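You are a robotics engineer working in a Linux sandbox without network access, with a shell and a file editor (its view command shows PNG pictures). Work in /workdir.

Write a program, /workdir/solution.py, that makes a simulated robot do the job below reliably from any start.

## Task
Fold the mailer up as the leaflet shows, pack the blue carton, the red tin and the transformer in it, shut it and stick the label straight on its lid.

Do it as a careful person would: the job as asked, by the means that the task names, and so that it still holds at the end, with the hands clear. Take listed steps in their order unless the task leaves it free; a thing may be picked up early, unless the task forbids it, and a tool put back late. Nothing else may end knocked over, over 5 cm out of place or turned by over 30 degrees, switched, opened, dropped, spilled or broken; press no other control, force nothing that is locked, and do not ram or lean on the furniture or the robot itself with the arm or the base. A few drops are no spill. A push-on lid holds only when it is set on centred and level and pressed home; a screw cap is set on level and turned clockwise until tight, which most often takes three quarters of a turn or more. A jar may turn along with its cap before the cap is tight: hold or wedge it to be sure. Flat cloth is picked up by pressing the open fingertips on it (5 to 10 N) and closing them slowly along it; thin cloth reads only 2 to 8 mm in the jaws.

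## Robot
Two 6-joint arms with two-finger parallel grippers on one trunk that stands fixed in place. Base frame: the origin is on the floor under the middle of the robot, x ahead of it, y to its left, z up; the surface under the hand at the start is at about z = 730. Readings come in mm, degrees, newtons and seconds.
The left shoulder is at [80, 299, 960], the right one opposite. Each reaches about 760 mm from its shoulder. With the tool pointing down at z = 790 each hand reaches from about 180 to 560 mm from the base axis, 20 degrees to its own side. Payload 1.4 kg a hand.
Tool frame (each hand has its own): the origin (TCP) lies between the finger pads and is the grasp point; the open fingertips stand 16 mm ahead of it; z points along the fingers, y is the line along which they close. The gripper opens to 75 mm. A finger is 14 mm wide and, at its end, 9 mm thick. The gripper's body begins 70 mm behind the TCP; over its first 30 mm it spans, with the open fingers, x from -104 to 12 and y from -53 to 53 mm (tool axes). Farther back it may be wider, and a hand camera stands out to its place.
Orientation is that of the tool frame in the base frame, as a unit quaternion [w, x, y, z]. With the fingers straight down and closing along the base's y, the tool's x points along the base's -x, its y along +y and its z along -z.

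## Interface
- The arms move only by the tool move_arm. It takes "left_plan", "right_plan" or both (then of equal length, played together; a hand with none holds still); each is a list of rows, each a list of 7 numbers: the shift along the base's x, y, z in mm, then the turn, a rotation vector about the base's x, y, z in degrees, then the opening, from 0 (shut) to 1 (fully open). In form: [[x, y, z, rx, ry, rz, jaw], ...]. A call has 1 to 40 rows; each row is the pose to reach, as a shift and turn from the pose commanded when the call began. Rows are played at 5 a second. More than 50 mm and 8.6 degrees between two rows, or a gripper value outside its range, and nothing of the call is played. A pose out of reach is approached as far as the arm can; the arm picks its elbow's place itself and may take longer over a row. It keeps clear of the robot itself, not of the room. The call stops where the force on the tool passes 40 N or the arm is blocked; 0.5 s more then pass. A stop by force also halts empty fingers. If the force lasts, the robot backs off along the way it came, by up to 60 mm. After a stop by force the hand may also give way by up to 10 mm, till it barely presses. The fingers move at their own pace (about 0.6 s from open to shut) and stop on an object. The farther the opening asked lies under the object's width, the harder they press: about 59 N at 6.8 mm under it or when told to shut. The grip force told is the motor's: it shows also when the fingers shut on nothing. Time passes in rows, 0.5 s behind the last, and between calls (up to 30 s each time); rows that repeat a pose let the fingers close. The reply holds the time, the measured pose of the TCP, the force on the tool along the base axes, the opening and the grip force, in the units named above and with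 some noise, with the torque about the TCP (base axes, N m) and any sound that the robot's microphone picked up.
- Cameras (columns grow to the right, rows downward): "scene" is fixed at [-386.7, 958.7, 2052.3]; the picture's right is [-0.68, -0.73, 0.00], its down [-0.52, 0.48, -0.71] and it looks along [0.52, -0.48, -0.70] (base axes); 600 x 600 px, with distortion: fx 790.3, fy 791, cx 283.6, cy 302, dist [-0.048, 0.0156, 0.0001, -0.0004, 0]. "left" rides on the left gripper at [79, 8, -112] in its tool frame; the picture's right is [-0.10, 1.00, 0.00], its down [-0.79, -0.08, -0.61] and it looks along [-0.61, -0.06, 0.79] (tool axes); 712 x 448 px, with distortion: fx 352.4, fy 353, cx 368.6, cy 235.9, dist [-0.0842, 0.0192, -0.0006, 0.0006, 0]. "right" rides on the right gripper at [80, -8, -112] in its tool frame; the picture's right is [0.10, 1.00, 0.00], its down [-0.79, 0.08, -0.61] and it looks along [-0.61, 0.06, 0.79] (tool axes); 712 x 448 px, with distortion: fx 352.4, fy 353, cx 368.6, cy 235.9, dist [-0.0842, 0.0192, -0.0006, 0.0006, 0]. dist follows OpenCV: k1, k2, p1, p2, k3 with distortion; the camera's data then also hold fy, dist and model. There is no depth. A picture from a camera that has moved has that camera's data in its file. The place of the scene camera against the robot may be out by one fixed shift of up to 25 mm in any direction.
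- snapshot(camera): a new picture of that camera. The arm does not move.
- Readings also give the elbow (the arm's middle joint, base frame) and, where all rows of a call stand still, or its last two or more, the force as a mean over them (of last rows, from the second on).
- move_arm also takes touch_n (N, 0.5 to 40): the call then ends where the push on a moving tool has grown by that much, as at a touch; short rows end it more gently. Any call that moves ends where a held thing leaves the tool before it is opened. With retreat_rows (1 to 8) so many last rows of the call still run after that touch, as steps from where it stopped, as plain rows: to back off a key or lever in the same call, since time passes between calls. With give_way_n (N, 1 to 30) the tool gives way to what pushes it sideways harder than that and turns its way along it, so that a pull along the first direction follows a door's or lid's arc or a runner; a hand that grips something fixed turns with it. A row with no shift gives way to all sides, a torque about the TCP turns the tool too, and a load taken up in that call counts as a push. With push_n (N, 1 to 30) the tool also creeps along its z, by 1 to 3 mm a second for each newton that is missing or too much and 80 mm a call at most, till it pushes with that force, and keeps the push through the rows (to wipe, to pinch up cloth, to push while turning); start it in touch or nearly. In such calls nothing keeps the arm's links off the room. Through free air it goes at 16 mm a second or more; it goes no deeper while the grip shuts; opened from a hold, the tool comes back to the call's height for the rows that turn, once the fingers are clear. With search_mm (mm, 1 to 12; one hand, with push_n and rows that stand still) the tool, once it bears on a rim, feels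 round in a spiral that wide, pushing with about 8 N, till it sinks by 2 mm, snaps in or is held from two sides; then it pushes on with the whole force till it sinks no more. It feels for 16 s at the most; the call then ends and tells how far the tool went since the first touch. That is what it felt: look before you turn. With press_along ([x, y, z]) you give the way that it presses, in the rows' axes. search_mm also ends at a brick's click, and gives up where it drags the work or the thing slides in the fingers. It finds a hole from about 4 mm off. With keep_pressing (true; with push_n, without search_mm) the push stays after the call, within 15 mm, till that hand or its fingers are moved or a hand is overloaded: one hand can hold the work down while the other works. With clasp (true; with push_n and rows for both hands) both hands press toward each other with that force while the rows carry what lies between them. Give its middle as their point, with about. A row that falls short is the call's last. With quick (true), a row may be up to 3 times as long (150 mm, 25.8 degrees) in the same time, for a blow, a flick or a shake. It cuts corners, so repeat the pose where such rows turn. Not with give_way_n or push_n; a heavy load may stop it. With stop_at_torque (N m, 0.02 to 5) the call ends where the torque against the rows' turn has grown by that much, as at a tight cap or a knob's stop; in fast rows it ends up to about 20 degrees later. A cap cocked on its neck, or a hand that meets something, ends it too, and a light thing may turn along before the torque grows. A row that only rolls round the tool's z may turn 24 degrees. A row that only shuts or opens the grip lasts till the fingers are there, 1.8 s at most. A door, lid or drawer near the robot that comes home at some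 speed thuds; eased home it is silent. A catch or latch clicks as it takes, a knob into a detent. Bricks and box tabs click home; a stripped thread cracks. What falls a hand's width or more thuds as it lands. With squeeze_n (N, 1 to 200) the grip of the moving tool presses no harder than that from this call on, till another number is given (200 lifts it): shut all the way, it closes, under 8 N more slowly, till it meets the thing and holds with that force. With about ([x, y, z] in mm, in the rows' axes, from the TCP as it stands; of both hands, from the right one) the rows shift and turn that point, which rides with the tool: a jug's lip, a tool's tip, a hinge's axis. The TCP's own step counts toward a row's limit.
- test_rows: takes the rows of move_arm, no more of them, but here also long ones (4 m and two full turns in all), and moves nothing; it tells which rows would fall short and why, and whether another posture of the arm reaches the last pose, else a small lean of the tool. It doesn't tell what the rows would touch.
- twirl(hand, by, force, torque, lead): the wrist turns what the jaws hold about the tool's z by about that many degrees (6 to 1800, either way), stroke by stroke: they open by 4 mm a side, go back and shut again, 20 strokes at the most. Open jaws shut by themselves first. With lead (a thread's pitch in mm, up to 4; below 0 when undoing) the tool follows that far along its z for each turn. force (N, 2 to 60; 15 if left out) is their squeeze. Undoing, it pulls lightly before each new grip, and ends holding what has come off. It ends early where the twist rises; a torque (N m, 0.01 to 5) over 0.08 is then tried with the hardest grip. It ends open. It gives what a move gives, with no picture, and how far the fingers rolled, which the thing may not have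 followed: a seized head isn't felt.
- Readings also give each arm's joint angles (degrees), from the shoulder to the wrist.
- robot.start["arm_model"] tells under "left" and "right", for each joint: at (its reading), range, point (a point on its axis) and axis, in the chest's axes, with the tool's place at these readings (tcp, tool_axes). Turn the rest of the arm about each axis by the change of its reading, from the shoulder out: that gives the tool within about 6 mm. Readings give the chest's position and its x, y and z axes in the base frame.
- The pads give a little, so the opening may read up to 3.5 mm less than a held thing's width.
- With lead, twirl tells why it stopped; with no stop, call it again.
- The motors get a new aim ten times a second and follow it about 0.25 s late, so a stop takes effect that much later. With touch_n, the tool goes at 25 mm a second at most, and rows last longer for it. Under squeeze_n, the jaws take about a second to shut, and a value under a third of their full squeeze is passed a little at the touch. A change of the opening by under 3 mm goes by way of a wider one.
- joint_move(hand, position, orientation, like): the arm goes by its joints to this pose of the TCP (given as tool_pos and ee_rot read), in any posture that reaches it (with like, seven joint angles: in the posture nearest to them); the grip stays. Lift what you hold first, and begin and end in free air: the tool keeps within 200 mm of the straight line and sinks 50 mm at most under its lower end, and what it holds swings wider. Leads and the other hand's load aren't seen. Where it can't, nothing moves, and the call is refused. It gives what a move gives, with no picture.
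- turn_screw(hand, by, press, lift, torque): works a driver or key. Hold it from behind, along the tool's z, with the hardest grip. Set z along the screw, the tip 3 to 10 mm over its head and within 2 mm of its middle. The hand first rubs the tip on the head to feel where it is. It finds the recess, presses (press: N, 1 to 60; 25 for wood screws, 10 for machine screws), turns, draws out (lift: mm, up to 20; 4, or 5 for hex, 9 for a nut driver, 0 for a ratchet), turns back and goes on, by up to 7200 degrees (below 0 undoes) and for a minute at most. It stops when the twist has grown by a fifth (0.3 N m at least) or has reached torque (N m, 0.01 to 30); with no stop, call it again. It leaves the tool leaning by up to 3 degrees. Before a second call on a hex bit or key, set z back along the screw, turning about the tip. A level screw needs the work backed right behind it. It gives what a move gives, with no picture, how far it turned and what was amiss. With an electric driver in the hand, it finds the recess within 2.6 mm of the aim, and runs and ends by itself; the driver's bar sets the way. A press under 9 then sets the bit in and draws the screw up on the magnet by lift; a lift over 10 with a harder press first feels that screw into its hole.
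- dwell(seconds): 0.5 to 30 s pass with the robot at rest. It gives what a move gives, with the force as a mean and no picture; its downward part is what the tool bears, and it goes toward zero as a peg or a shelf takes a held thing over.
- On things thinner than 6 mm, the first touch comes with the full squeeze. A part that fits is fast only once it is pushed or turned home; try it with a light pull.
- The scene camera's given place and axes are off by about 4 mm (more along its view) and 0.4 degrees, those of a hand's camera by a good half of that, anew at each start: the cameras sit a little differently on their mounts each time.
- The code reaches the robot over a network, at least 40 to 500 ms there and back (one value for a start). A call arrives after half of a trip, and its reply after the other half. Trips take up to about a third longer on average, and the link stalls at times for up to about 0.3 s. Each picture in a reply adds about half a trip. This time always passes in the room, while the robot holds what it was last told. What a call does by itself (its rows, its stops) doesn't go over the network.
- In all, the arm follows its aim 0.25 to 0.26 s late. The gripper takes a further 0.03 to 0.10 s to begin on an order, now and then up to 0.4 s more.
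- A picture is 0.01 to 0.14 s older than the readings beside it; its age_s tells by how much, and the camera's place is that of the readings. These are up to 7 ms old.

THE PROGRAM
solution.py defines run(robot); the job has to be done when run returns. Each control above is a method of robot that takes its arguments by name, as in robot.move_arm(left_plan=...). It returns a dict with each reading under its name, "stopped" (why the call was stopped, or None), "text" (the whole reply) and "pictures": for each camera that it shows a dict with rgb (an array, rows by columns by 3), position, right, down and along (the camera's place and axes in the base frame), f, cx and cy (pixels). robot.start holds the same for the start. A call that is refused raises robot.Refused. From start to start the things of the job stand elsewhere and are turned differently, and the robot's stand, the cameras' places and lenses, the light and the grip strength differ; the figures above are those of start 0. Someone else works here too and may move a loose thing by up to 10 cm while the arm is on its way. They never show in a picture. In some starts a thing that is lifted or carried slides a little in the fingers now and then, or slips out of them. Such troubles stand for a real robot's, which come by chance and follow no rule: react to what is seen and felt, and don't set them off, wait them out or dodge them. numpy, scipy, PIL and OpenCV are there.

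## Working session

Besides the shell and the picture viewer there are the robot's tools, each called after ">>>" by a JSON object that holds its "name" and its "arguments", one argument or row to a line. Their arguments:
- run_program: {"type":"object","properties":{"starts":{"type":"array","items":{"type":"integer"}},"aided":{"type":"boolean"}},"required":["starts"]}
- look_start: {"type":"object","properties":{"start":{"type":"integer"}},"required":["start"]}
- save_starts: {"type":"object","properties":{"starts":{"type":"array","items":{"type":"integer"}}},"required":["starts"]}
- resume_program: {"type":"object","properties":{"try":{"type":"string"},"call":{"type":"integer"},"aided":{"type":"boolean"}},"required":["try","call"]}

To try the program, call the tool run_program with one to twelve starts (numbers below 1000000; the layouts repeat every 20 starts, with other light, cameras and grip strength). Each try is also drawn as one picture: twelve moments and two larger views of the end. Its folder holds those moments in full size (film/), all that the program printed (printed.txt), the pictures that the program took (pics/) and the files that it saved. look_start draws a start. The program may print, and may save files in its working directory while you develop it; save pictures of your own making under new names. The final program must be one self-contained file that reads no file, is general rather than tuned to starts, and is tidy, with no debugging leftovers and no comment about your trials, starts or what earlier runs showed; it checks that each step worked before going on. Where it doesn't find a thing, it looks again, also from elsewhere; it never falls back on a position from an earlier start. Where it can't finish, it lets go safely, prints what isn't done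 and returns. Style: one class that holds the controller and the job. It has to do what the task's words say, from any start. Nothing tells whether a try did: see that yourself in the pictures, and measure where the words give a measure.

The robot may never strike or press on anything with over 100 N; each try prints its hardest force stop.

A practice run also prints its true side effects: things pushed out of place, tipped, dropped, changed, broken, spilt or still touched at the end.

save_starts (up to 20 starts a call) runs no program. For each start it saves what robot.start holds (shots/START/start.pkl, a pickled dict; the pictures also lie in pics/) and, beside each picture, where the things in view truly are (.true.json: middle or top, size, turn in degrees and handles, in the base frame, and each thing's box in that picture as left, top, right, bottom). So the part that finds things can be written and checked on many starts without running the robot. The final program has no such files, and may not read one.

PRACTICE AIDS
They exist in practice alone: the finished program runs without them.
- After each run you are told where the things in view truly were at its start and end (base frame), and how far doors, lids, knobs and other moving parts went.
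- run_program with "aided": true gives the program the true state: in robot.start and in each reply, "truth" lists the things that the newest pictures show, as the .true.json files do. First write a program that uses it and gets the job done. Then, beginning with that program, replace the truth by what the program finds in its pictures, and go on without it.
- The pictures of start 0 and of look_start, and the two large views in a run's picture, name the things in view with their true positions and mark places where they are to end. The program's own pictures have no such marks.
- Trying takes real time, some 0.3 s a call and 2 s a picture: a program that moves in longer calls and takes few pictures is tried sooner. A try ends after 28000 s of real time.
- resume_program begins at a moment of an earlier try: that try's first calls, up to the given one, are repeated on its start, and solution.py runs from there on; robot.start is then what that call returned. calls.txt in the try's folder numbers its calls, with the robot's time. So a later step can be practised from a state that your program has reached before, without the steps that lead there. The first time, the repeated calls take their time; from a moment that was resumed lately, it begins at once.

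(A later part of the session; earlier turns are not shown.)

```bash
cd /workdir; cat src/a_head.py src/b_core.py
```

```text
"""Folds a roll-end mailer, packs three goods in it, shuts it and sticks the label on its lid.

Lengths are in mm, angles in degrees, forces in N. The mailer's frame has its origin under the middle
of the floor panel, x toward the lid and y to the left. A fold angle is 0 where the card lies flat.
"""
import re
from collections import namedtuple
from itertools import product

import cv2
import numpy as np
from scipy.optimize import least_squares
from scipy.spatial.transform import Rotation

Waypoint = namedtuple("Waypoint", "pos rot jaw push", defaults=[np.zeros(3)])
Panel = namedtuple("Panel", "parent pivot axis outline")
Part = namedtuple("Part", "colour layer corners")
Good = namedtuple("Good", "parts half_size slot pitch offset")

HANDS = ("left", "right")
SIDE = {"left": 1, "right": -1}
OTHER = {"left": "right", "right": "left"}
JOINTS = [0, 1, 3, 4, 5, 6]
STIFFNESS = np.array([290, 300, 320, 16, 15.5, 9])
DOWN = np.diag([-1.0, 1.0, -1.0])
WIDE = 75.0
TIP = 16.0
FINGERTIPS = np.array([[5.3, -39.5, 15.2], [5.3, 39.5, 15.2]])
# Spheres (x, y, z, radius) in the tool's frame: one finger, counted from its pad, and the rest of the hand.
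FINGER = np.array([(3, 4, 12, 4), (-3, 4, 12, 4), (1, 6, -6, 6), (-16, 6, -6, 6), (-3, 9, -30, 9), (-40, 9, -32, 9), (-75, 11, -55, 11)])
HAND = np.array([*product((-84, -46, -8), (-33, 0, 33), [-86], [25]), (-44, 0, -125, 34), (-44, 0, -166, 34),
                 (50, 0, -112, 12), (88, 0, -127, 20)])

BOARD_Z = 741.0
CARD = 2.6
NEAREST = 340.0
EAR = [(62, 90), (115.5, 90), (113.5, 120), (99.5, 146), (66, 146), (62, 142)]
WING = [(119, 82), (226.2, 82), (208.1, 131.8), (168, 131.8), (151.3, 122.6), (137.3, 112.6), (128.2, 103.9), (122, 94)]
PANELS = {
    "floor": Panel(None, None, None, [(-59, -93), (59, -93), (59, 93), (-59, 93)]),
    "front": Panel("floor", (-59, 0), (0, 1, 0), [(-117.5, -90), (-59, -90), (-59, 90), (-117.5, 90)]),
    "back": Panel("floor", (59, 0), (0, -1, 0), [(59, -90), (117.5, -90), (117.5, 90), (59, 90)]),
    "lid": Panel("back", (117.5, 0), (0, -1, 0), [(117.5, -82), (232, -82), (232, 82), (117.5, 82)]),
    "flap": Panel("lid", (232, 0), (0, -1, 0), [
        (232, -78), (265, -78), (274, -75), (281, -69), (284, -60), (284, 60), (281, 69), (274, 75), (265, 78), (232, 78)]),
    **{f"{hand} {name}": Panel(parent.format(hand), (0, side * outline[0][1]), (side, 0, 0), np.multiply(outline, [1, side]))
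       for hand, side in SIDE.items() for name, parent, outline in (
           ("front ear", "front", np.multiply(EAR, [-1, 1])),
           ("back ear", "back", EAR),
           ("wing", "lid", WING),
           ("outer", "floor", [(-60.5, 93), (60.5, 93), (60.5, 151.5), (-60.5, 151.5)]),
           ("top", "{} outer", [(-56.7, 151.5), (56.7, 151.5), (56.4, 158.5), (-56.4, 158.5)]),
           ("inner", "{} top", [(-56.4, 158.5), (56.4, 158.5), (53.7, 215.6), (-53.7, 215.6)]))}}

# For each ear: the jaws' opening at first, and the tool's pitch, lean and yaw at -8, 40, 90 and 150 degrees of its sweep.
EAR_SWEEP = {
    "right back ear": (70, ((20, -60, 68), (2, -60, 60), (-19, -50, 82), (-24, -48, 90))),
    "right front ear": (34, ((-16, -48, 86), (-18, -52, 90), (-3, -52, 80), (5, -52, 76))),
    "left back ear": (50, ((12, 21, 84), (15, 27, 86), (-10, 32, 82), (-30, 35, 70))),
    "left front ear": (34, ((-17, 32, 76), (-20, 33, 82), (-10, 35, 86), (1, 36, 87)))}

# What stands around the board, as boxes in the frame of the flat mailer: side bench, label feeder and leaflet.
FURNITURE = [((-500, 378, -50), (325, 900, 138)), ((-400, 490, 0), (300, 900, 450)), ((146, -335, 0), (266, -215, 75)),
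             *(((300 + 0.7 * z, -330, -11), (560, 195, z + 20)) for z in range(0, 241, 30))]
SHELF = (-500, -900, 790), (168, 900, 875)

GOODS = {
    "blue carton": Good([Part("blue", 0, list(product((-28, 28), (-28, 28), (-11, 11)))),
                         Part("grey", 1, list(product((-27, 27), (-27, 11), [11])))], (28, 28, 11), (22, 32), 35, 8),
    "red tin": Good([Part("red", 0, [(25 * np.cos(a), 25 * np.sin(a), z) for a in np.arange(0, 6.28, 0.26) for z in (4, 10)])],
                    (25, 25, 10), (24, -34), 39, 0),
    "transformer": Good([Part("yellow", 0, list(product((-13, 13), (8, 16.5), (-8, 8)))),
                         Part("yellow", 0, list(product((-13, 13), (-16.5, -8), (-8, 8)))),
                         Part("grey", 0, list(product((-22, 22), (-8, 8), (-11, 11))))], (22, 17, 11), (-26, -30), 21, 0)}
LABEL = [Part("white", 0, list(product((-45, 45), (-35, 35), [0])))]
LABEL_AT = (2, -18)


class Packer:
    """The controller of both arms and the job."""

    class Failed(Exception):
        """A step of the job could not be done."""

    def __init__(self, robot):
        self.robot = robot
        self.state = robot.start
        self.chest = np.array(robot.start["chest position"], float)
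        self.model = {h: self.read_model(robot.start["arm_model"][h]) for h in HANDS}
        self.error = {h: np.zeros(21) for h in HANDS}
        self.command = {h: self.read_pose(h) for h in HANDS}
        self.jaw = dict.fromkeys(HANDS, WIDE)
        self.goal = dict.fromkeys(HANDS)
        self.drifted = False
        self.clicked = False
        self.balance = {h: self.white_balance(robot.start["pictures"][h]["rgb"]) for h in HANDS} | {"scene": np.ones(3)}
        self.goods = {}
        self.marks = self.outline_marks()
        self.box = np.zeros(3)
        self.home = np.zeros(3)
        self.folds = dict.fromkeys(PANELS, 0.0)

    # ---- geometry

    @staticmethod
    def sin(angle):
        return np.sin(np.radians(angle))

    @staticmethod
    def cos(angle):
        return np.cos(np.radians(angle))

    @staticmethod
    def unit(v):
        v = np.asarray(v, float)
        return v / (np.linalg.norm(v, axis=-1, keepdims=True) + 1e-12)

    @staticmethod
    def about(axis, radians):
        x, y, z = axis
        k = np.array([[0, -z, y], [z, 0, -x], [-y, x, 0]])
        return np.eye(3) + np.sin(radians) * k + (1 - np.cos(radians)) * k @ k

    def turn(self, x=0.0, y=0.0, z=0.0):
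        return self.about(self.unit([x, y, z]), np.radians(np.linalg.norm([x, y, z])))

    @staticmethod
    def turn_between(a, b):
        """The rotation vector that takes orientation a to b."""
        return Rotation.from_matrix(b @ a.T).as_rotvec(degrees=True)

    def tilt(self, pitch, lean, yaw):
        """The tool pointing down, turned by yaw, then its rear end leant toward +y and pitched toward +x."""
        return self.turn(y=pitch) @ self.turn(x=-lean) @ self.turn(z=yaw) @ DOWN

    def blend(self, start, end, share):
        return self.turn(*(np.clip(share, 0, 1) * self.turn_between(start, end))) @ start

    # ---- the mailer's shape

    def frames(self, folds):
        """Each panel's turn and shift in the mailer's frame."""
        frames = {"floor": (np.eye(3), np.zeros(3))}
        for name, panel in PANELS.items():
            if panel.parent:
                rot, shift = frames[panel.parent]
                fold = self.about(panel.axis, np.radians(folds.get(name, 0)))
                pivot = np.array([*panel.pivot, CARD / 2])
                frames[name] = rot @ fold, rot @ (pivot - fold @ pivot) + shift
        return frames

    def on(self, panel, folds, point, lying="floor"):
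        """Where a point of the flat blank is at these folds, with one panel lying on the board."""
        frames = self.frames(folds)
        (rot, shift), (base, origin) = frames[panel], frames[lying]
        return (rot @ point + shift - origin) @ base

    def normal(self, panel, folds):
        """The direction in which a panel folds on."""
        return self.frames(folds)[panel][0][:, 2]

    def placed(self, points, box=None):
        """Points of the mailer's frame in the room."""
        x, y, yaw = self.box if box is None else box
        return np.asarray(points, float) @ self.turn(z=yaw).T + [x, y, BOARD_Z]

    def local(self, points):
        """Points of the room in the mailer's frame."""
        return (points - self.placed([0, 0, 0])) @ self.turn(z=self.box[2])

    # ---- the arms' kinematics

    def read_model(self, model):
        return dict(
            at=np.radians(model["at"])[JOINTS], range=np.radians(model["range"])[JOINTS],
            point=np.array(model["point"])[JOINTS] + self.chest,
            axis=self.unit(np.array(model["axis"])[JOINTS]), tcp=np.array(model["tcp"]) + self.chest,
            axes=Rotation.from_matrix(np.array(model["tool_axes"]).T).as_matrix())

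    def read_pose(self, hand):
        w, x, y, z = self.state[hand + "_ee_rot"]
        return np.array(self.state[hand + "_tool_pos"], float), Rotation.from_quat([x, y, z, w]).as_matrix()

    def chain(self, hand, q):
        """The tool's pose and each joint's point and axis at these angles."""
        model = self.model[hand]
        rot, shift, points, axes = np.eye(3), np.zeros(3), [], []
        for point, axis, angle in zip(model["point"], model["axis"], q - model["at"]):
            point, axis = rot @ point + shift, rot @ axis
            step = self.about(axis, angle)
            rot, shift = step @ rot, step @ (shift - point) + point
            points.append(point)
            axes.append(axis)
        return rot @ model["tcp"] + shift, rot @ model["axes"], np.array(points), np.array(axes)

    def limits(self, hand, margin):
        return self.model[hand]["range"] + np.radians([margin, -margin])

    def solve(self, hand, pos, rot, q, offset=0.0, margin=0.0):
        """Joint angles for a pose, searched from q, and what is left of the error."""
        limits = self.limits(hand, margin)
        for _ in range(60):
            p, r, points, axes = self.chain(hand, q + offset)
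            miss = np.r_[pos - p, np.radians(self.turn_between(r, rot)) * 200]
            if np.linalg.norm(miss) < 0.03:
                break
            jac = np.vstack([np.cross(axes, p - points).T, 200 * axes.T])
            free = ~(((q <= limits[:, 0]) & (jac.T @ miss < 0)) | ((q >= limits[:, 1]) & (jac.T @ miss > 0)))
            jac = jac * free
            step = np.linalg.solve(jac.T @ jac + 25 * np.eye(6), jac.T @ miss)
            q = np.clip(q + step * 0.3 / max(0.3, np.abs(step).max()), limits[:, 0], limits[:, 1])
        return q, np.linalg.norm(miss)

    def joints(self, hand):
        q = np.radians(self.state[hand + "_joint angles"])[JOINTS]
        return self.solve(hand, *self.read_pose(hand), q)[0]

    def true_pose(self, hand, q, error=None):
        """Where the tool really is at these joint readings.

        The error holds the joints' offsets, the shift and lean of the arm's base, the shift and turn
        of the camera on its mount, and the shift of the fingertips."""
        error = self.error[hand] if error is None else error
        pos, rot = self.chain(hand, q + np.radians(error[:6]))[:2]
        base, lean = self.model[hand]["point"][0], self.turn(*error[9:12])
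        return lean @ (pos + rot @ error[18:21] - base) + base + error[6:9], lean @ rot

    def true_joints(self, hand, pos, rot, q):
        """The joint readings at which the tool really has this pose, and the miss."""
        error = self.error[hand]
        base, lean = self.model[hand]["point"][0], self.turn(*error[9:12])
        pos = lean.T @ (pos - rot @ error[18:21] - base - error[6:9]) + base
        return self.solve(hand, pos, lean.T @ rot, q, np.radians(error[:6]), margin=1.5)

    def pose(self, hand):
        return self.true_pose(hand, self.joints(hand))

    def aim(self, hand):
        """The true pose that the hand is now commanded to."""
        return self.true_pose(hand, self.solve(hand, *self.command[hand], self.joints(hand))[0])

    def fingertip(self, hand, on_tool=(0, 0, TIP)):
        """Where a point of the tool is, in the mailer's frame."""
        pos, rot = self.pose(hand)
        return self.local(pos + rot @ on_tool)

    def room_in_joints(self, hand, pos, rot):
        """How far the joints stay from their ends at this pose; below zero where it is out of reach."""
        q, miss = self.true_joints(hand, pos, rot, self.model[hand]["at"])
        limits = self.model[hand]["range"]
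        room = np.degrees(np.r_[q - limits[:, 0], limits[:, 1] - q, q[2] - np.radians(21)]).min()
        return room if miss < 0.5 else -miss

    def width(self, hand):
        return self.state[hand + "_width"]

    # ---- motion

    def at(self, point, rot, jaw=0.0, on_tool=(0, 0, TIP), push=(0, 0, 0)):
        """The waypoint that puts a point of the tool at a point of the mailer's frame, pushing as told."""
        yaw = self.turn(z=self.box[2])
        return Waypoint(self.placed(point) - yaw @ rot @ on_tool, yaw @ rot, jaw, yaw @ push)

    @staticmethod
    def moved(waypoint, shift=(0, 0, 0), back=0.0):
        """The waypoint shifted in the room and drawn back along the fingers."""
        return waypoint._replace(pos=waypoint.pos + shift - back * waypoint.rot[:, 2])

    def go(self, hand, path, **options):
        self.move({hand: path}, **options)

    def both(self, path_of, **options):
        self.move({hand: path_of(hand) for hand in HANDS}, **options)

    def move(self, paths, step=35.0, hold=0, **options):
        """Takes one hand or both through lists of waypoints, and then holds still for some rows."""
        last = {h: self.goal[h] or Waypoint(*self.aim(h), self.jaw[h]) for h in paths}
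        joints = {h: self.joints(h) for h in paths}
        rows = []
        for k in range(max(map(len, paths.values()))):
            goal = {h: Waypoint(*path[min(k, len(path) - 1)]) for h, path in paths.items()}
            swings = {h: self.swing(h, last[h], goal[h], joints[h]) for h in paths}
            count = int(np.ceil(max(max(
                np.linalg.norm(goal[h].pos - last[h].pos) / step, swings[h][0] / 7,
                np.linalg.norm(goal[h].push - last[h].push) / 4, 0.5) for h in paths)))
            for share in np.arange(1, count + 1) / count:
                row = {}
                for h in paths:
                    pos = last[h].pos + share * (goal[h].pos - last[h].pos)
                    push = last[h].push + share * (goal[h].push - last[h].push)
                    joints[h], miss = self.true_joints(h, pos, swings[h][1](share), joints[h])
                    if miss > 40:
                        raise self.Failed(f"the {h} hand cannot reach {np.round(pos)}")
                    row[h] = Waypoint(*self.chain(h, self.braced(h, joints[h], push))[:2], goal[h].jaw)
                rows.append(row)
            last = goal
        self.goal.update(last)
        self.play(rows + rows[-1:] * hold, **options)

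    def swing(self, hand, start, goal, q):
        """How far the tool turns between two waypoints, and its orientation on the way.

        A wide turn follows the joints, so that the wrist takes the way round that it can."""
        turn = np.linalg.norm(self.turn_between(start.rot, goal.rot))
        if turn < 60:
            return turn, lambda share: self.blend(start.rot, goal.rot, share)
        end = self.true_joints(hand, goal.pos, goal.rot, self.model[hand]["at"])[0]

        def between(share):
            return self.true_pose(hand, q + share * (end - q))[1] if share < 1 else goal.rot

        return 10 * max(np.linalg.norm(self.turn_between(between(k / 10), between((k + 1) / 10)))
                        for k in range(10)), between

    def braced(self, hand, q, push):
        """The joint command under which the soft joints stay at q while the fingertips push."""
        pos, rot, points, axes = self.chain(hand, q)
        q = q + np.cross(axes, pos + TIP * rot[:, 2] - points) @ push / 1000 / STIFFNESS
        return np.clip(q, *self.limits(hand, 1.0).T)

    def spaced(self, rows):
        """The rows, with more between them where a step would be longer than the robot takes."""
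        last, spaced = {h: Waypoint(*self.command[h], 0) for h in HANDS}, []
        for row in rows:
            count = int(max(max(np.linalg.norm(w.pos - last[h].pos) / 48,
                                np.linalg.norm(self.turn_between(last[h].rot, w.rot)) / 8.4) for h, w in row.items())) + 1
            spaced += [{h: Waypoint(last[h].pos + share * (w.pos - last[h].pos), self.blend(last[h].rot, w.rot, share), w.jaw)
                        for h, w in row.items()} for share in np.arange(1, count + 1) / count]
            last.update(row)
        return spaced

    def play(self, rows, **options):
        """Plays rows of commanded poses, and goes on where card leaving the jaws or a slight shortfall cuts a call."""
        cuts = 0
        while rows:
            rows = self.spaced(rows)
            part = rows[:40]
            self.state = self.robot.move_arm(**options, **{
                h + "_plan": [[float(v) for v in (*(row[h].pos - self.command[h][0]),
                                                  *self.turn_between(self.command[h][1], row[h].rot), row[h].jaw / WIDE)]
                              for row in part] for h in part[0]})
            text, stopped = self.state["text"], self.state["stopped"]
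            self.clicked |= "click" in text
            short = re.search(r"short by ([\d.]+) mm", text)
            if not stopped and not short:
                for h, last in part[-1].items():
                    self.command[h], self.jaw[h] = last[:2], last.jaw
                rows = rows[40:]
                continue
            named = re.search(r"row (\d+)", text)
            cut = min(int(named[1]), len(part)) - 1 if named else len(part) - 1
            for h, last in part[cut].items():
                self.command[h], self.jaw[h] = last[:2], last.jaw
            reset = [h for h in HANDS if stopped or f"{h} hand out of reach" in text]
            rows = [{**{h: Waypoint(*self.command[h], self.jaw[h]) for h in reset}, **row} for row in rows[cut:]]
            self.command.update({h: self.read_pose(h) for h in reset})
            self.drifted, cuts = True, cuts + 1
            if cuts > 8 or not ("left the tool" in (stopped or "") or short and float(short[1]) < 15):
                self.goal = dict.fromkeys(HANDS)
                raise self.Failed(stopped or "a pose was out of reach")
            rows = rows[1:] if short else rows

    def wait(self, seconds):
        self.state = self.robot.dwell(seconds=seconds)
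        self.clicked |= "click" in self.state["text"]

    def resync(self):
        """After a stop, tells the robot anew which poses its free hands are commanded to."""
        for hand in HANDS * self.drifted:
            pos, rot = self.command[hand]
            try:
                self.state = self.robot.joint_move(
                    hand=hand, position=pos.tolist(), orientation=np.roll(Rotation.from_matrix(rot).as_quat(), 1).tolist(),
                    like=self.state[hand + "_joint angles"])
            except self.robot.Refused:
                return
        self.drifted = False

    def settle(self, hand, goal, tolerance=0.6, tries=3):
        """Goes to a waypoint in free air, takes out what the soft joints leave of the way, and tells how much."""
        self.go(hand, [goal], hold=1)
        for _ in range(tries):
            now, aim = self.pose(hand), self.aim(hand)
            if np.linalg.norm(goal.pos - now[0]) < tolerance:
                break
            self.go(hand, [(aim[0] + 0.8 * (goal.pos - now[0]), aim[1], goal.jaw)], hold=1)
        return self.aim(hand)[0] - goal.pos

    def here(self, hand, jaw=None):
        return Waypoint(*self.pose(hand), self.jaw[hand] if jaw is None else jaw)

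    def parked(self, hand):
        return Waypoint(np.array([270.0, SIDE[hand] * 330 + 30, 1000.0]), DOWN, self.jaw[hand])

    def via(self, hand, rot, jaw=0.0):
        """The way to a new orientation: a wide turn is made upright and well beside the mailer."""
        def upright(r):
            return self.about(self.unit(np.cross(r[:, 2], [0, 0, -1])), np.arccos(np.clip(-r[2, 2], -1, 1))) @ r

        now, then = upright(self.aim(hand)[1]), upright(rot)
        if np.linalg.norm(self.turn_between(now, then)) < 50:
            return []
        beside = self.placed([0, SIDE[hand] * 245, 165])
        return [Waypoint(beside, now, jaw), Waypoint(beside, then, jaw)]

    def reach(self, hand, path, **options):
        self.go(hand, self.via(hand, path[0].rot, path[0].jaw) + path, **options)
```

```bash
cd /workdir; cat src/c_vision.py
```

```text
    # ---- cameras

    @staticmethod
    def white_balance(rgb):
        """The gains that give the green mat its usual colour."""
        ratios = np.log((rgb[:200] + 8.0) / (rgb[:200, :, 1:2] + 8.0)).reshape(-1, 3)
        mat = np.median(ratios[ratios[:, 0] < np.percentile(ratios[:, 0], 6) + 0.08], 0)
        return np.exp(np.clip([-0.21, 0, -0.11] - mat, -0.12, 0.12))

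    def look(self, camera):
        return self.view(camera, self.robot.snapshot(camera=camera)["pictures"][camera])

    def view(self, camera, picture):
        """A picture with its lens, its corrected pose and its colour measures."""
        rgb = (picture["rgb"] * self.balance[camera]).astype(np.float32)
        axes = np.array([picture["right"], picture["down"], picture["along"]]).T
        view = dict(
            camera=camera, rgb=rgb, dist=np.array(picture["dist"], float),
            focal=np.array([picture["f"], picture.get("fy", picture["f"])]),
            centre=np.array([picture["cx"], picture["cy"]]),
            pos=np.array(picture["position"], float), rot=Rotation.from_matrix(axes).as_matrix(),
            redness=np.log((rgb[..., 0] + 8) / (rgb[..., 1] + 8)),
            warmth=rgb[..., 0] - 0.5 * (rgb[..., 1] + rgb[..., 2]))
        view["card"] = (view["redness"] > 0.14).astype(np.float32) - (view["redness"] < -0.1)
        if camera in HANDS:
            view["q"] = self.joints(camera)
            pos, rot = self.chain(camera, view["q"])[:2]
            view["mount"] = rot.T @ (view["pos"] - pos), rot.T @ view["rot"]
            view["pos"], view["rot"] = self.camera_pose(view)
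        return view

    def camera_pose(self, view, error=None):
        error = self.error[view["camera"]] if error is None else error
        pos, rot = self.true_pose(view["camera"], view["q"], error)
        offset, axes = view["mount"]
        return pos + rot @ (offset + error[12:15]), rot @ self.turn(*error[15:18]) @ axes

    @staticmethod
    def project(view, points, pose=None):
        pos, rot = pose or (view["pos"], view["rot"])
        c = (np.asarray(points, float) - pos) @ rot
        x, y = (np.clip(c[..., i] / np.maximum(c[..., 2], 1e-3), -9, 9) for i in (0, 1))
        k1, k2, p1, p2, k3 = view["dist"]
        r2 = np.minimum(x * x + y * y, 3.0)
        gain = 1 + r2 * (k1 + r2 * (k2 + r2 * k3))
        u = x * gain + 2 * p1 * x * y + p2 * (r2 + 2 * x * x)
        v = y * gain + p1 * (r2 + 2 * y * y) + 2 * p2 * x * y
        return np.stack([u, v], -1) * view["focal"] + view["centre"]

    @staticmethod
    def sample(image, pixels):
        pixels = np.clip(pixels, -99, 9999).astype(np.float32)
        return cv2.remap(image, pixels[..., 0], pixels[..., 1], cv2.INTER_LINEAR)

    @staticmethod
    def hull_mask(view, shapes):
        """The pixels that the convex shapes around these sets of pixels cover."""
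        mask = np.zeros(view["card"].shape, np.uint8)
        for pixels in shapes:
            cv2.fillConvexPoly(mask, cv2.convexHull(np.round(8 * pixels.reshape(-1, 2)).astype(np.int32)), 1, shift=3)
        return mask

    def plan_view(self, view, image, xs, ys, z):
        """The picture as seen from above, on a grid in the level plane at height z."""
        x, y = np.meshgrid(xs, ys, indexing="ij")
        return self.sample(image, self.project(view, np.stack([x, y, np.full(x.shape, z)], -1)))

    def gaze(self, target, rot, distance):
        """The waypoint from which a hand's camera sees the target just beyond the fingertips."""
        return Waypoint(target - rot @ (np.array([79, 0, -112]) + distance * np.array([-0.42, 0, 0.91])), rot, WIDE)

    # ---- seeing the mailer

    def outline_marks(self):
        """Points along each panel's outline on the flat blank: panel, place, and the directions along and out."""
        marks = []
        for index, panel in enumerate(PANELS.values()):
            outline = np.c_[panel.outline, np.zeros(len(panel.outline))]
            for a, b in zip(outline, np.roll(outline, -1, 0)):
                along, count = self.unit(b - a), int(np.linalg.norm(b - a) / 5)
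                out = np.cross(along, [0, 0, 1])
                out *= np.sign(out @ (a - outline.mean(0)))
                marks += [(index, a + (k + 0.5) / count * (b - a), along, out) for k in range(count)]
        return [np.array(column) for column in zip(*marks)]

    def folded(self, panels, points, box, folds):
        """Where points of the flat blank, each on the panel of its index, are in the room."""
        rots, shifts = map(np.array, zip(*self.frames(folds).values()))
        return self.placed(np.einsum("nij,...nj->...ni", rots[panels], points) + shifts[panels], box)

    def silhouette(self, view, box, folds, pose=None):
        shapes = []
        for (rot, shift), panel in zip(self.frames(folds).values(), PANELS.values()):
            corners = np.array([(*p, z) for z in (0, CARD) for p in panel.outline])
            corners = np.vstack([corners, (corners + np.roll(corners, 1, 0)) / 2])
            shapes.append(self.project(view, self.placed(corners @ rot.T + shift, box), pose))
        return self.hull_mask(view, shapes)

    def edges(self, view, box, folds, reach, pose=None):
        """Where card meets mat near the model's silhouette: panels, blank points, pixels and their normals."""
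        panels, points, along, out = self.marks
        pixels, ahead, outside, upper = self.project(view, self.folded(
            panels, np.array([points, points + along, points + out, points + [0, 0, CARD]]), box, folds), pose)
        across = self.unit(ahead - pixels)[:, ::-1] * [1, -1]
        across *= np.sign(np.sum(across * (outside - pixels), 1))[:, None]
        top = np.sum(across * (upper - pixels), 1) > 0
        pixels, points = np.where(top[:, None], upper, pixels), points + np.outer(top, [0, 0, CARD])
        covered = self.sample(self.silhouette(view, box, folds, pose), pixels + np.multiply.outer([2.5, 8], across))
        keep = ~covered.any(0) & np.all((pixels > 8) & (pixels < np.subtract(view["card"].shape[::-1], 8)), axis=1)
        keep[0] = True
        panels, points, pixels, across = panels[keep], points[keep], pixels[keep], across[keep]
        steps = np.arange(-reach - 6, reach + 6.01, 0.5)
        grid = pixels[:, None] + steps[None, :, None] * across[:, None]
        red, warm = (sum(self.sample(view[key], grid + k * across[:, None, ::-1] * [1, -1]) for k in (-1, 0, 1)) / 3
                     for key in ("redness", "warmth"))
        i = np.arange(12, len(steps) - 12)
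        drop = warm[:, i - 2] - warm[:, i + 2]
        score = drop * ((red[:, i - 6] > 0.12) & (np.minimum(red[:, i + 8], red[:, i + 12]) < -0.08))
        rows, peak = np.arange(len(points)), np.clip(score.argmax(1), 1, len(i) - 2)
        before, best, after = (drop[rows, peak + k] for k in (-1, 0, 1))
        shift = steps[i][peak] + np.clip((before - after) / np.minimum(before - 2 * best + after, -1e-6), -2, 2) / 4
        good = score[rows, peak] > 5
        return panels[good], points[good], (pixels + shift[:, None] * across)[good], across[good]

    def misfit(self, view, edges, box, folds, pose=None):
        panels, points, found, across = edges
        return np.sum((self.project(view, self.folded(panels, points, box, folds), pose) - found) * across, 1)

    def fit_mailer(self, views, box, loose):
        """The mailer's place and its loose folds that fit the views best, and the number of edge points that agree."""
        start = np.r_[box, [self.folds[name] for name in loose]]
        spread = np.r_[30, 30, 15, np.full(len(loose), 4.0)]
        x, agree = start, 0

        def folds_at(x):
            return {**self.folds, **dict(zip(loose, x[3:]))}

        for reach in (30, 20, 12, 7, 4):
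            edges = [self.edges(view, x[:3], folds_at(x), reach) for view in views]
            fit = least_squares(lambda x: np.concatenate(
                [self.misfit(v, e, x[:3], folds_at(x)) for v, e in zip(views, edges)] + [(x - start) / spread]),
                x, loss="cauchy", f_scale=max(1.0, reach / 5), max_nfev=12)
            x, agree = fit.x, np.sum(np.abs(fit.fun[:-len(x)]) < 1.8)
        return x[:3], folds_at(x), agree

    def likeness(self, view, box, folds):
        """How well the view shows card just inside the model's silhouette and mat just outside."""
        mask, kernel = self.silhouette(view, box, folds), np.ones((17, 17), np.uint8)
        return np.sum(view["card"] * (2.0 * mask - cv2.erode(mask, kernel) - cv2.dilate(mask, kernel)))

    def lookout(self, hand):
        return self.at([-20, SIDE[hand] * 230, 170], self.tilt(0, SIDE[hand] * 22, SIDE[hand] * -90), WIDE)

    def locate(self, loose=()):
        """Looks at the mailer from beside it and updates its place and the folds named; returns the views."""
        for _ in range(3):
            self.both(lambda h: self.via(h, self.lookout(h).rot, WIDE) + [self.lookout(h)], hold=1)
            self.resync()
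            views = [self.look(h) for h in HANDS]
            box, folds, agree = self.fit_mailer(views, self.box, loose)
            if agree >= 35 * len(views):
                self.box, self.folds = box, folds
                return views
            around = [self.box + [x, y, 0] for x in range(-108, 109, 12) for y in range(-108, 109, 12)]
            self.box = max(around, key=lambda box: sum(self.likeness(v, box, self.folds) for v in views))
        raise self.Failed("the mailer is not seen in the shape that it should have")

    def support(self, views, folds, rather_than):
        """From -1 to 1, how far the views speak for some fold angles and against others."""
        votes = pixels = 0
        for view in views:
            one, other = (self.silhouette(view, self.box, {**self.folds, **f}).astype(int) for f in (folds, rather_than))
            votes += np.sum(view["card"] * (one - other))
            pixels += np.sum(np.abs(view["card"] * (one - other)))
        return votes / (pixels + 100)

    # ---- seeing the goods and the label

    @staticmethod
    def colour(view, name):
        """From -1 to 1, how much each pixel looks like a colour."""
        if name not in view:
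            red, green, blue = np.log(view["rgb"] + 8).transpose(2, 0, 1)
            grey = np.minimum(0.13 - np.abs(red - green - 0.03), 0.16 - np.abs(blue - green + 0.04))
            if name == "white":
                mat = np.median(green[view["card"] < 0]) if (view["card"] < 0).any() else 4.6
                grey = np.minimum(grey, green - mat - 0.25)
            margin = {"blue": np.minimum(blue - green - 0.25, blue - red - 0.5), "grey": 2 * grey, "white": 2 * grey,
                      "red": np.minimum(red - green - 0.6, blue - green + 0.3),
                      "yellow": np.minimum(green - blue - 0.75, green - red + 0.4)}[name]
            size = 9 if name == "white" else 5
            share = cv2.morphologyEx(np.clip(margin / 0.1, -1, 1), cv2.MORPH_CLOSE, np.ones((size, size), np.uint8))
            view[name] = cv2.GaussianBlur(share, (0, 0), 0.7) * (0.6 if name == "grey" else 1)
        return view[name]

    def spot(self, view, colour, z, near, reach):
        """The middle of the largest patch of a colour around a place, or None."""
        xs, ys = (np.arange(-reach, reach, 2.0) + middle for middle in near[:2])
        plan = (self.plan_view(view, self.colour(view, colour), xs, ys, z) > 0.3).astype(np.uint8)
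        plan[xs > self.home[0] + 370] = 0
        plan[:, ys > self.home[1] + 410] = 0
        plan = cv2.morphologyEx(plan, cv2.MORPH_OPEN, np.ones((4, 4), np.uint8))
        count, _, stats, middles = cv2.connectedComponentsWithStats(plan)
        if count < 2 or stats[1:, cv2.CC_STAT_AREA].max() < 50:
            return None
        j, i = middles[1 + stats[1:, cv2.CC_STAT_AREA].argmax()]
        return np.array([xs[0] + 2 * i, ys[0] + 2 * j, z])

    def attitude(self, pose):
        """The orientation in a thing's pose: x, y, z, yaw, and its tip about the room's x and y."""
        return self.turn(pose[4], pose[5]) @ self.turn(z=pose[3])

    def agreement(self, view, parts, pose):
        """The sum over a thing's drawn pixels of how well their colours agree with the view, and their weight."""
        rot = self.attitude(pose)
        solids = [(part, part.corners @ rot.T + pose[:3]) for part in parts]
        solids.sort(key=lambda solid: (solid[0].layer, -np.linalg.norm(solid[1].mean(0) - view["pos"])))
        shapes = [self.project(view, corners) for _, corners in solids]
        low, high = (np.clip(end, 0, view["card"].shape[::-1]).astype(int) for end in (
            np.vstack(shapes).min(0) - 1, np.vstack(shapes).max(0) + 2))
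        if min(high - low) < 3:
            return 0.0, 0.0
        drawn, weight = np.zeros((2, *(high - low)[::-1]), np.float32)
        for (part, _), pixels in zip(solids, shapes):
            fine = np.zeros(3 * np.array(drawn.shape), np.float32)
            cv2.fillConvexPoly(fine, cv2.convexHull(np.round(24 * (pixels - low) + 8).astype(np.int32)), 1, shift=3)
            cover = cv2.resize(fine, drawn.shape[::-1], interpolation=cv2.INTER_AREA)
            drawn += cover * (self.colour(view, part.colour)[low[1]:high[1], low[0]:high[0]] - drawn)
            weight += cover * ((0.6 if part.colour == "grey" else 1) - weight)
        return drawn.sum(), weight.sum()

    def fit_thing(self, views, parts, pose, spread, yaws=(0,)):
        """The pose near a given one in which a thing's drawing agrees best with the views, and how well, up to 1."""
        random, spread = np.random.default_rng(0), np.array(spread, float)
        weight = np.array([0, 0, 1, 0, 1, 1]) / (spread + 1e-6)

        def cost(trial):
            return 4 * np.sum(((trial - pose) * weight) ** 2) - sum(self.agreement(v, parts, trial)[0] for v in views)

        def refine(mean, spread, rounds, count):
            for _ in range(rounds):
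                best = np.array(sorted(mean + spread * random.standard_normal((count, 6)), key=cost)[:count // 5])
                mean, spread = best.mean(0), 0.6 * spread + 0.4 * np.sqrt(np.mean((best - mean) ** 2, 0))
            return mean

        rough = min((refine(pose + [0, 0, 0, yaw, 0, 0], spread, 5, 25) for yaw in yaws), key=cost)
        found = refine(rough, 0.6 * spread, 16, 40)
        score, weight_of_pixels = np.transpose([self.agreement(v, parts, found) for v in views])
        return found, np.min(score / (weight_of_pixels + 100))

    # ---- calibration, with the flat blank as the target

    def spot_blank(self, views):
        """A rough place of the flat blank: the best match of its shape, card inside, mat around."""
        cell = 4.0
        xs, ys = np.arange(0, 950, cell), np.arange(-350, 600, cell)
        evidence = sum(np.clip(self.plan_view(v, v["redness"], xs, ys, BOARD_Z + CARD) / 0.2, -1, 1) for v in views)
        best = (-np.inf, None)
        for yaw in range(-30, 31, 3):
            shape, kernel = np.zeros((130, 140), np.uint8), np.ones((11, 11), np.uint8)
            for panel in PANELS.values():
                corners = np.array(panel.outline) @ self.turn(z=yaw)[:2, :2].T / cell + [45, 70]
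                cv2.fillPoly(shape, [np.round(corners[:, ::-1]).astype(np.int32)], 1)
            rim, ring = shape - cv2.erode(shape, kernel), cv2.dilate(shape, kernel) - shape
            score = cv2.matchTemplate(evidence, (rim / rim.sum() - ring / ring.sum()).astype(np.float32), cv2.TM_CCORR)
            i, j = np.unravel_index(score.argmax(), score.shape)
            best = max(best, (score[i, j], (xs[i + 45], ys[j + 70], float(yaw))))
        return np.array(best[1])

    def match_blank(self, view):
        """Adds the blank's edges to a view whose pose is only roughly known; tells whether enough of them agree."""
        pos, rot = view["pos"], view["rot"]
        for reach in (30, 20, 12, 6, 3):
            edges = self.edges(view, self.box, {}, reach, (pos, rot))
            if len(edges[0]) < 40:
                return False
            pull = np.repeat([1, 3], 3) * (0.01 if reach < 10 else 0.1)
            fit = least_squares(
                lambda x: np.r_[self.misfit(view, edges, self.box, {}, (pos + x[:3], self.turn(*x[3:]) @ rot)), x * pull],
                np.zeros(6), loss="cauchy", f_scale=max(0.5, reach / 5))
            pos, rot = pos + fit.x[:3], self.turn(*fit.x[3:]) @ rot
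        close = np.abs(fit.fun[:-6]) < 1.2
        view["edges"] = [part[close] for part in edges]
        return close.sum() >= 50 and close.mean() > 0.7

    def fingertips_seen(self, views):
        """The two open fingertips in a hand's pictures, where they stand still against card and mat."""
        colour = np.mean([np.linalg.norm(v["rgb"] - v["rgb"].mean(2, keepdims=True), axis=2)
                          + 0.3 * v["rgb"].mean(2) for v in views], 0).astype(np.float32)
        found = []
        for near in self.project(views[0], FINGERTIPS, views[0]["mount"]):
            u, v = np.meshgrid(near[0] + np.arange(-28, 28, 0.25), near[1] + np.arange(-22, 40, 0.25))
            patch = self.sample(colour, np.stack([u, v], -1))
            finger, beyond = np.percentile(patch[-40:], 15), np.median(patch[:24])
            _, labels, stats, _ = cv2.connectedComponentsWithStats((patch < (finger + beyond) / 2).astype(np.uint8))
            if len(stats) < 2 or beyond < 1.5 * finger:
                return None
            mask = labels == 1 + stats[1:, cv2.CC_STAT_AREA].argmax()
            end = mask & (v < v[mask].min() + 4)
            found.append([u[end].mean(), v[end].mean()])
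        return np.array(found)

    def fit_arms(self, views):
        """Fits both arms' errors and the blank's place to the matched views; returns each view's misfit."""
        spread = np.repeat([0.4, 3, 8, 0.3, 1.5, 0.25, 3], 3)
        prior = np.r_[spread, spread, 100, 100, 30]
        centre = np.r_[np.zeros(42), self.box]
        own = {h: [v for v in views if v["camera"] == h] for h in HANDS}
        tips = {h: self.fingertips_seen(own[h]) if len(own[h]) > 3 else None for h in HANDS}

        def errors(x):
            return {"left": x[:21], "right": x[21:42]}

        def of_views(x):
            for view in views:
                _, points, found, across = view["edges"]
                pixels = self.project(view, self.placed(points, x[42:]), self.camera_pose(view, errors(x)[view["camera"]]))
                yield np.sum((pixels - found) * across, 1) / np.sqrt(len(points))

        def of_tips(x):
            for hand, error in errors(x).items():
                if tips[hand] is not None:
                    offset, axes = own[hand][0]["mount"]
                    mount = offset + error[12:15], self.turn(*error[15:18]) @ axes
                    yield 0.7 * (self.project(own[hand][0], FINGERTIPS, mount) - tips[hand]).ravel()

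        fit = least_squares(lambda x: np.concatenate([*of_views(x), *of_tips(x), 0.25 * (x - centre) / prior]),
                            np.r_[self.error["left"], self.error["right"], self.box], x_scale=prior, max_nfev=12)
        self.error, self.box = errors(fit.x), fit.x[42:]
        self.goal = dict.fromkeys(HANDS)
        return np.array([np.linalg.norm(r) for r in of_views(fit.x)])

    def study_blank(self, hand, views):
        """Adds views of the blank from many postures of one arm."""
        side = SIDE[hand]
        for yaw, pitch, roll, ahead, distance in (
                (0, 10, 0, 10, 320), (-40, 5, 0, 20, 290), (-80, -5, 0, 20, 260), (-90, -22, 0, 10, 300), (-90, -45, 10, 20, 290),
                (-50, -30, -20, 60, 240),
                (0, -20, -25, 90, 240), (35, 0, -30, 30, 260), (0, 15, 10, 0, 230), (-30, 0, 25, 20, 250),
                (0, -30, 0, 130, 230)):
            rot = self.turn(z=side * yaw) @ self.tilt(pitch, -side * roll, 0)
            goals = (self.gaze(self.placed([ahead - back, side * (20 + back), 0]), rot, distance) for back in range(0, 81, 20))
            goal = next((g for g in goals if self.room_in_joints(hand, g.pos, g.rot) > 3), None)
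            if goal:
                self.go(hand, [goal], hold=1)
                view = self.look(hand)
                if self.match_blank(view):
                    views.append(view)
                    if sum(v["camera"] == hand for v in views) in (1, 3):
                        self.fit_arms(views)
        self.go(hand, [self.parked(hand)])

    def calibrate(self):
        """Finds the blank, and from views of it how the arms' readings differ from their true poses."""
        first = [self.view(camera, picture) for camera, picture in self.robot.start["pictures"].items()]
        self.both(lambda hand: [self.parked(hand)])
        for _ in range(3):
            self.box, views = self.spot_blank(first), []
            for hand in HANDS:
                self.study_blank(hand, views)
            if all(sum(v["camera"] == h for v in views) >= 5 for h in HANDS) and self.fit_arms(views).max() < 3:
                self.home = self.box.copy()
                return
            self.error = {h: np.zeros(21) for h in HANDS}
            self.both(lambda hand: [self.gaze(np.array([400.0, 50 + SIDE[hand] * 150, BOARD_Z]), DOWN, 380)], hold=1)
            first = [self.look(camera) for camera in ("scene", *HANDS)]
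            self.both(lambda hand: [self.parked(hand)])
        raise self.Failed("the flat mailer was not found")
```

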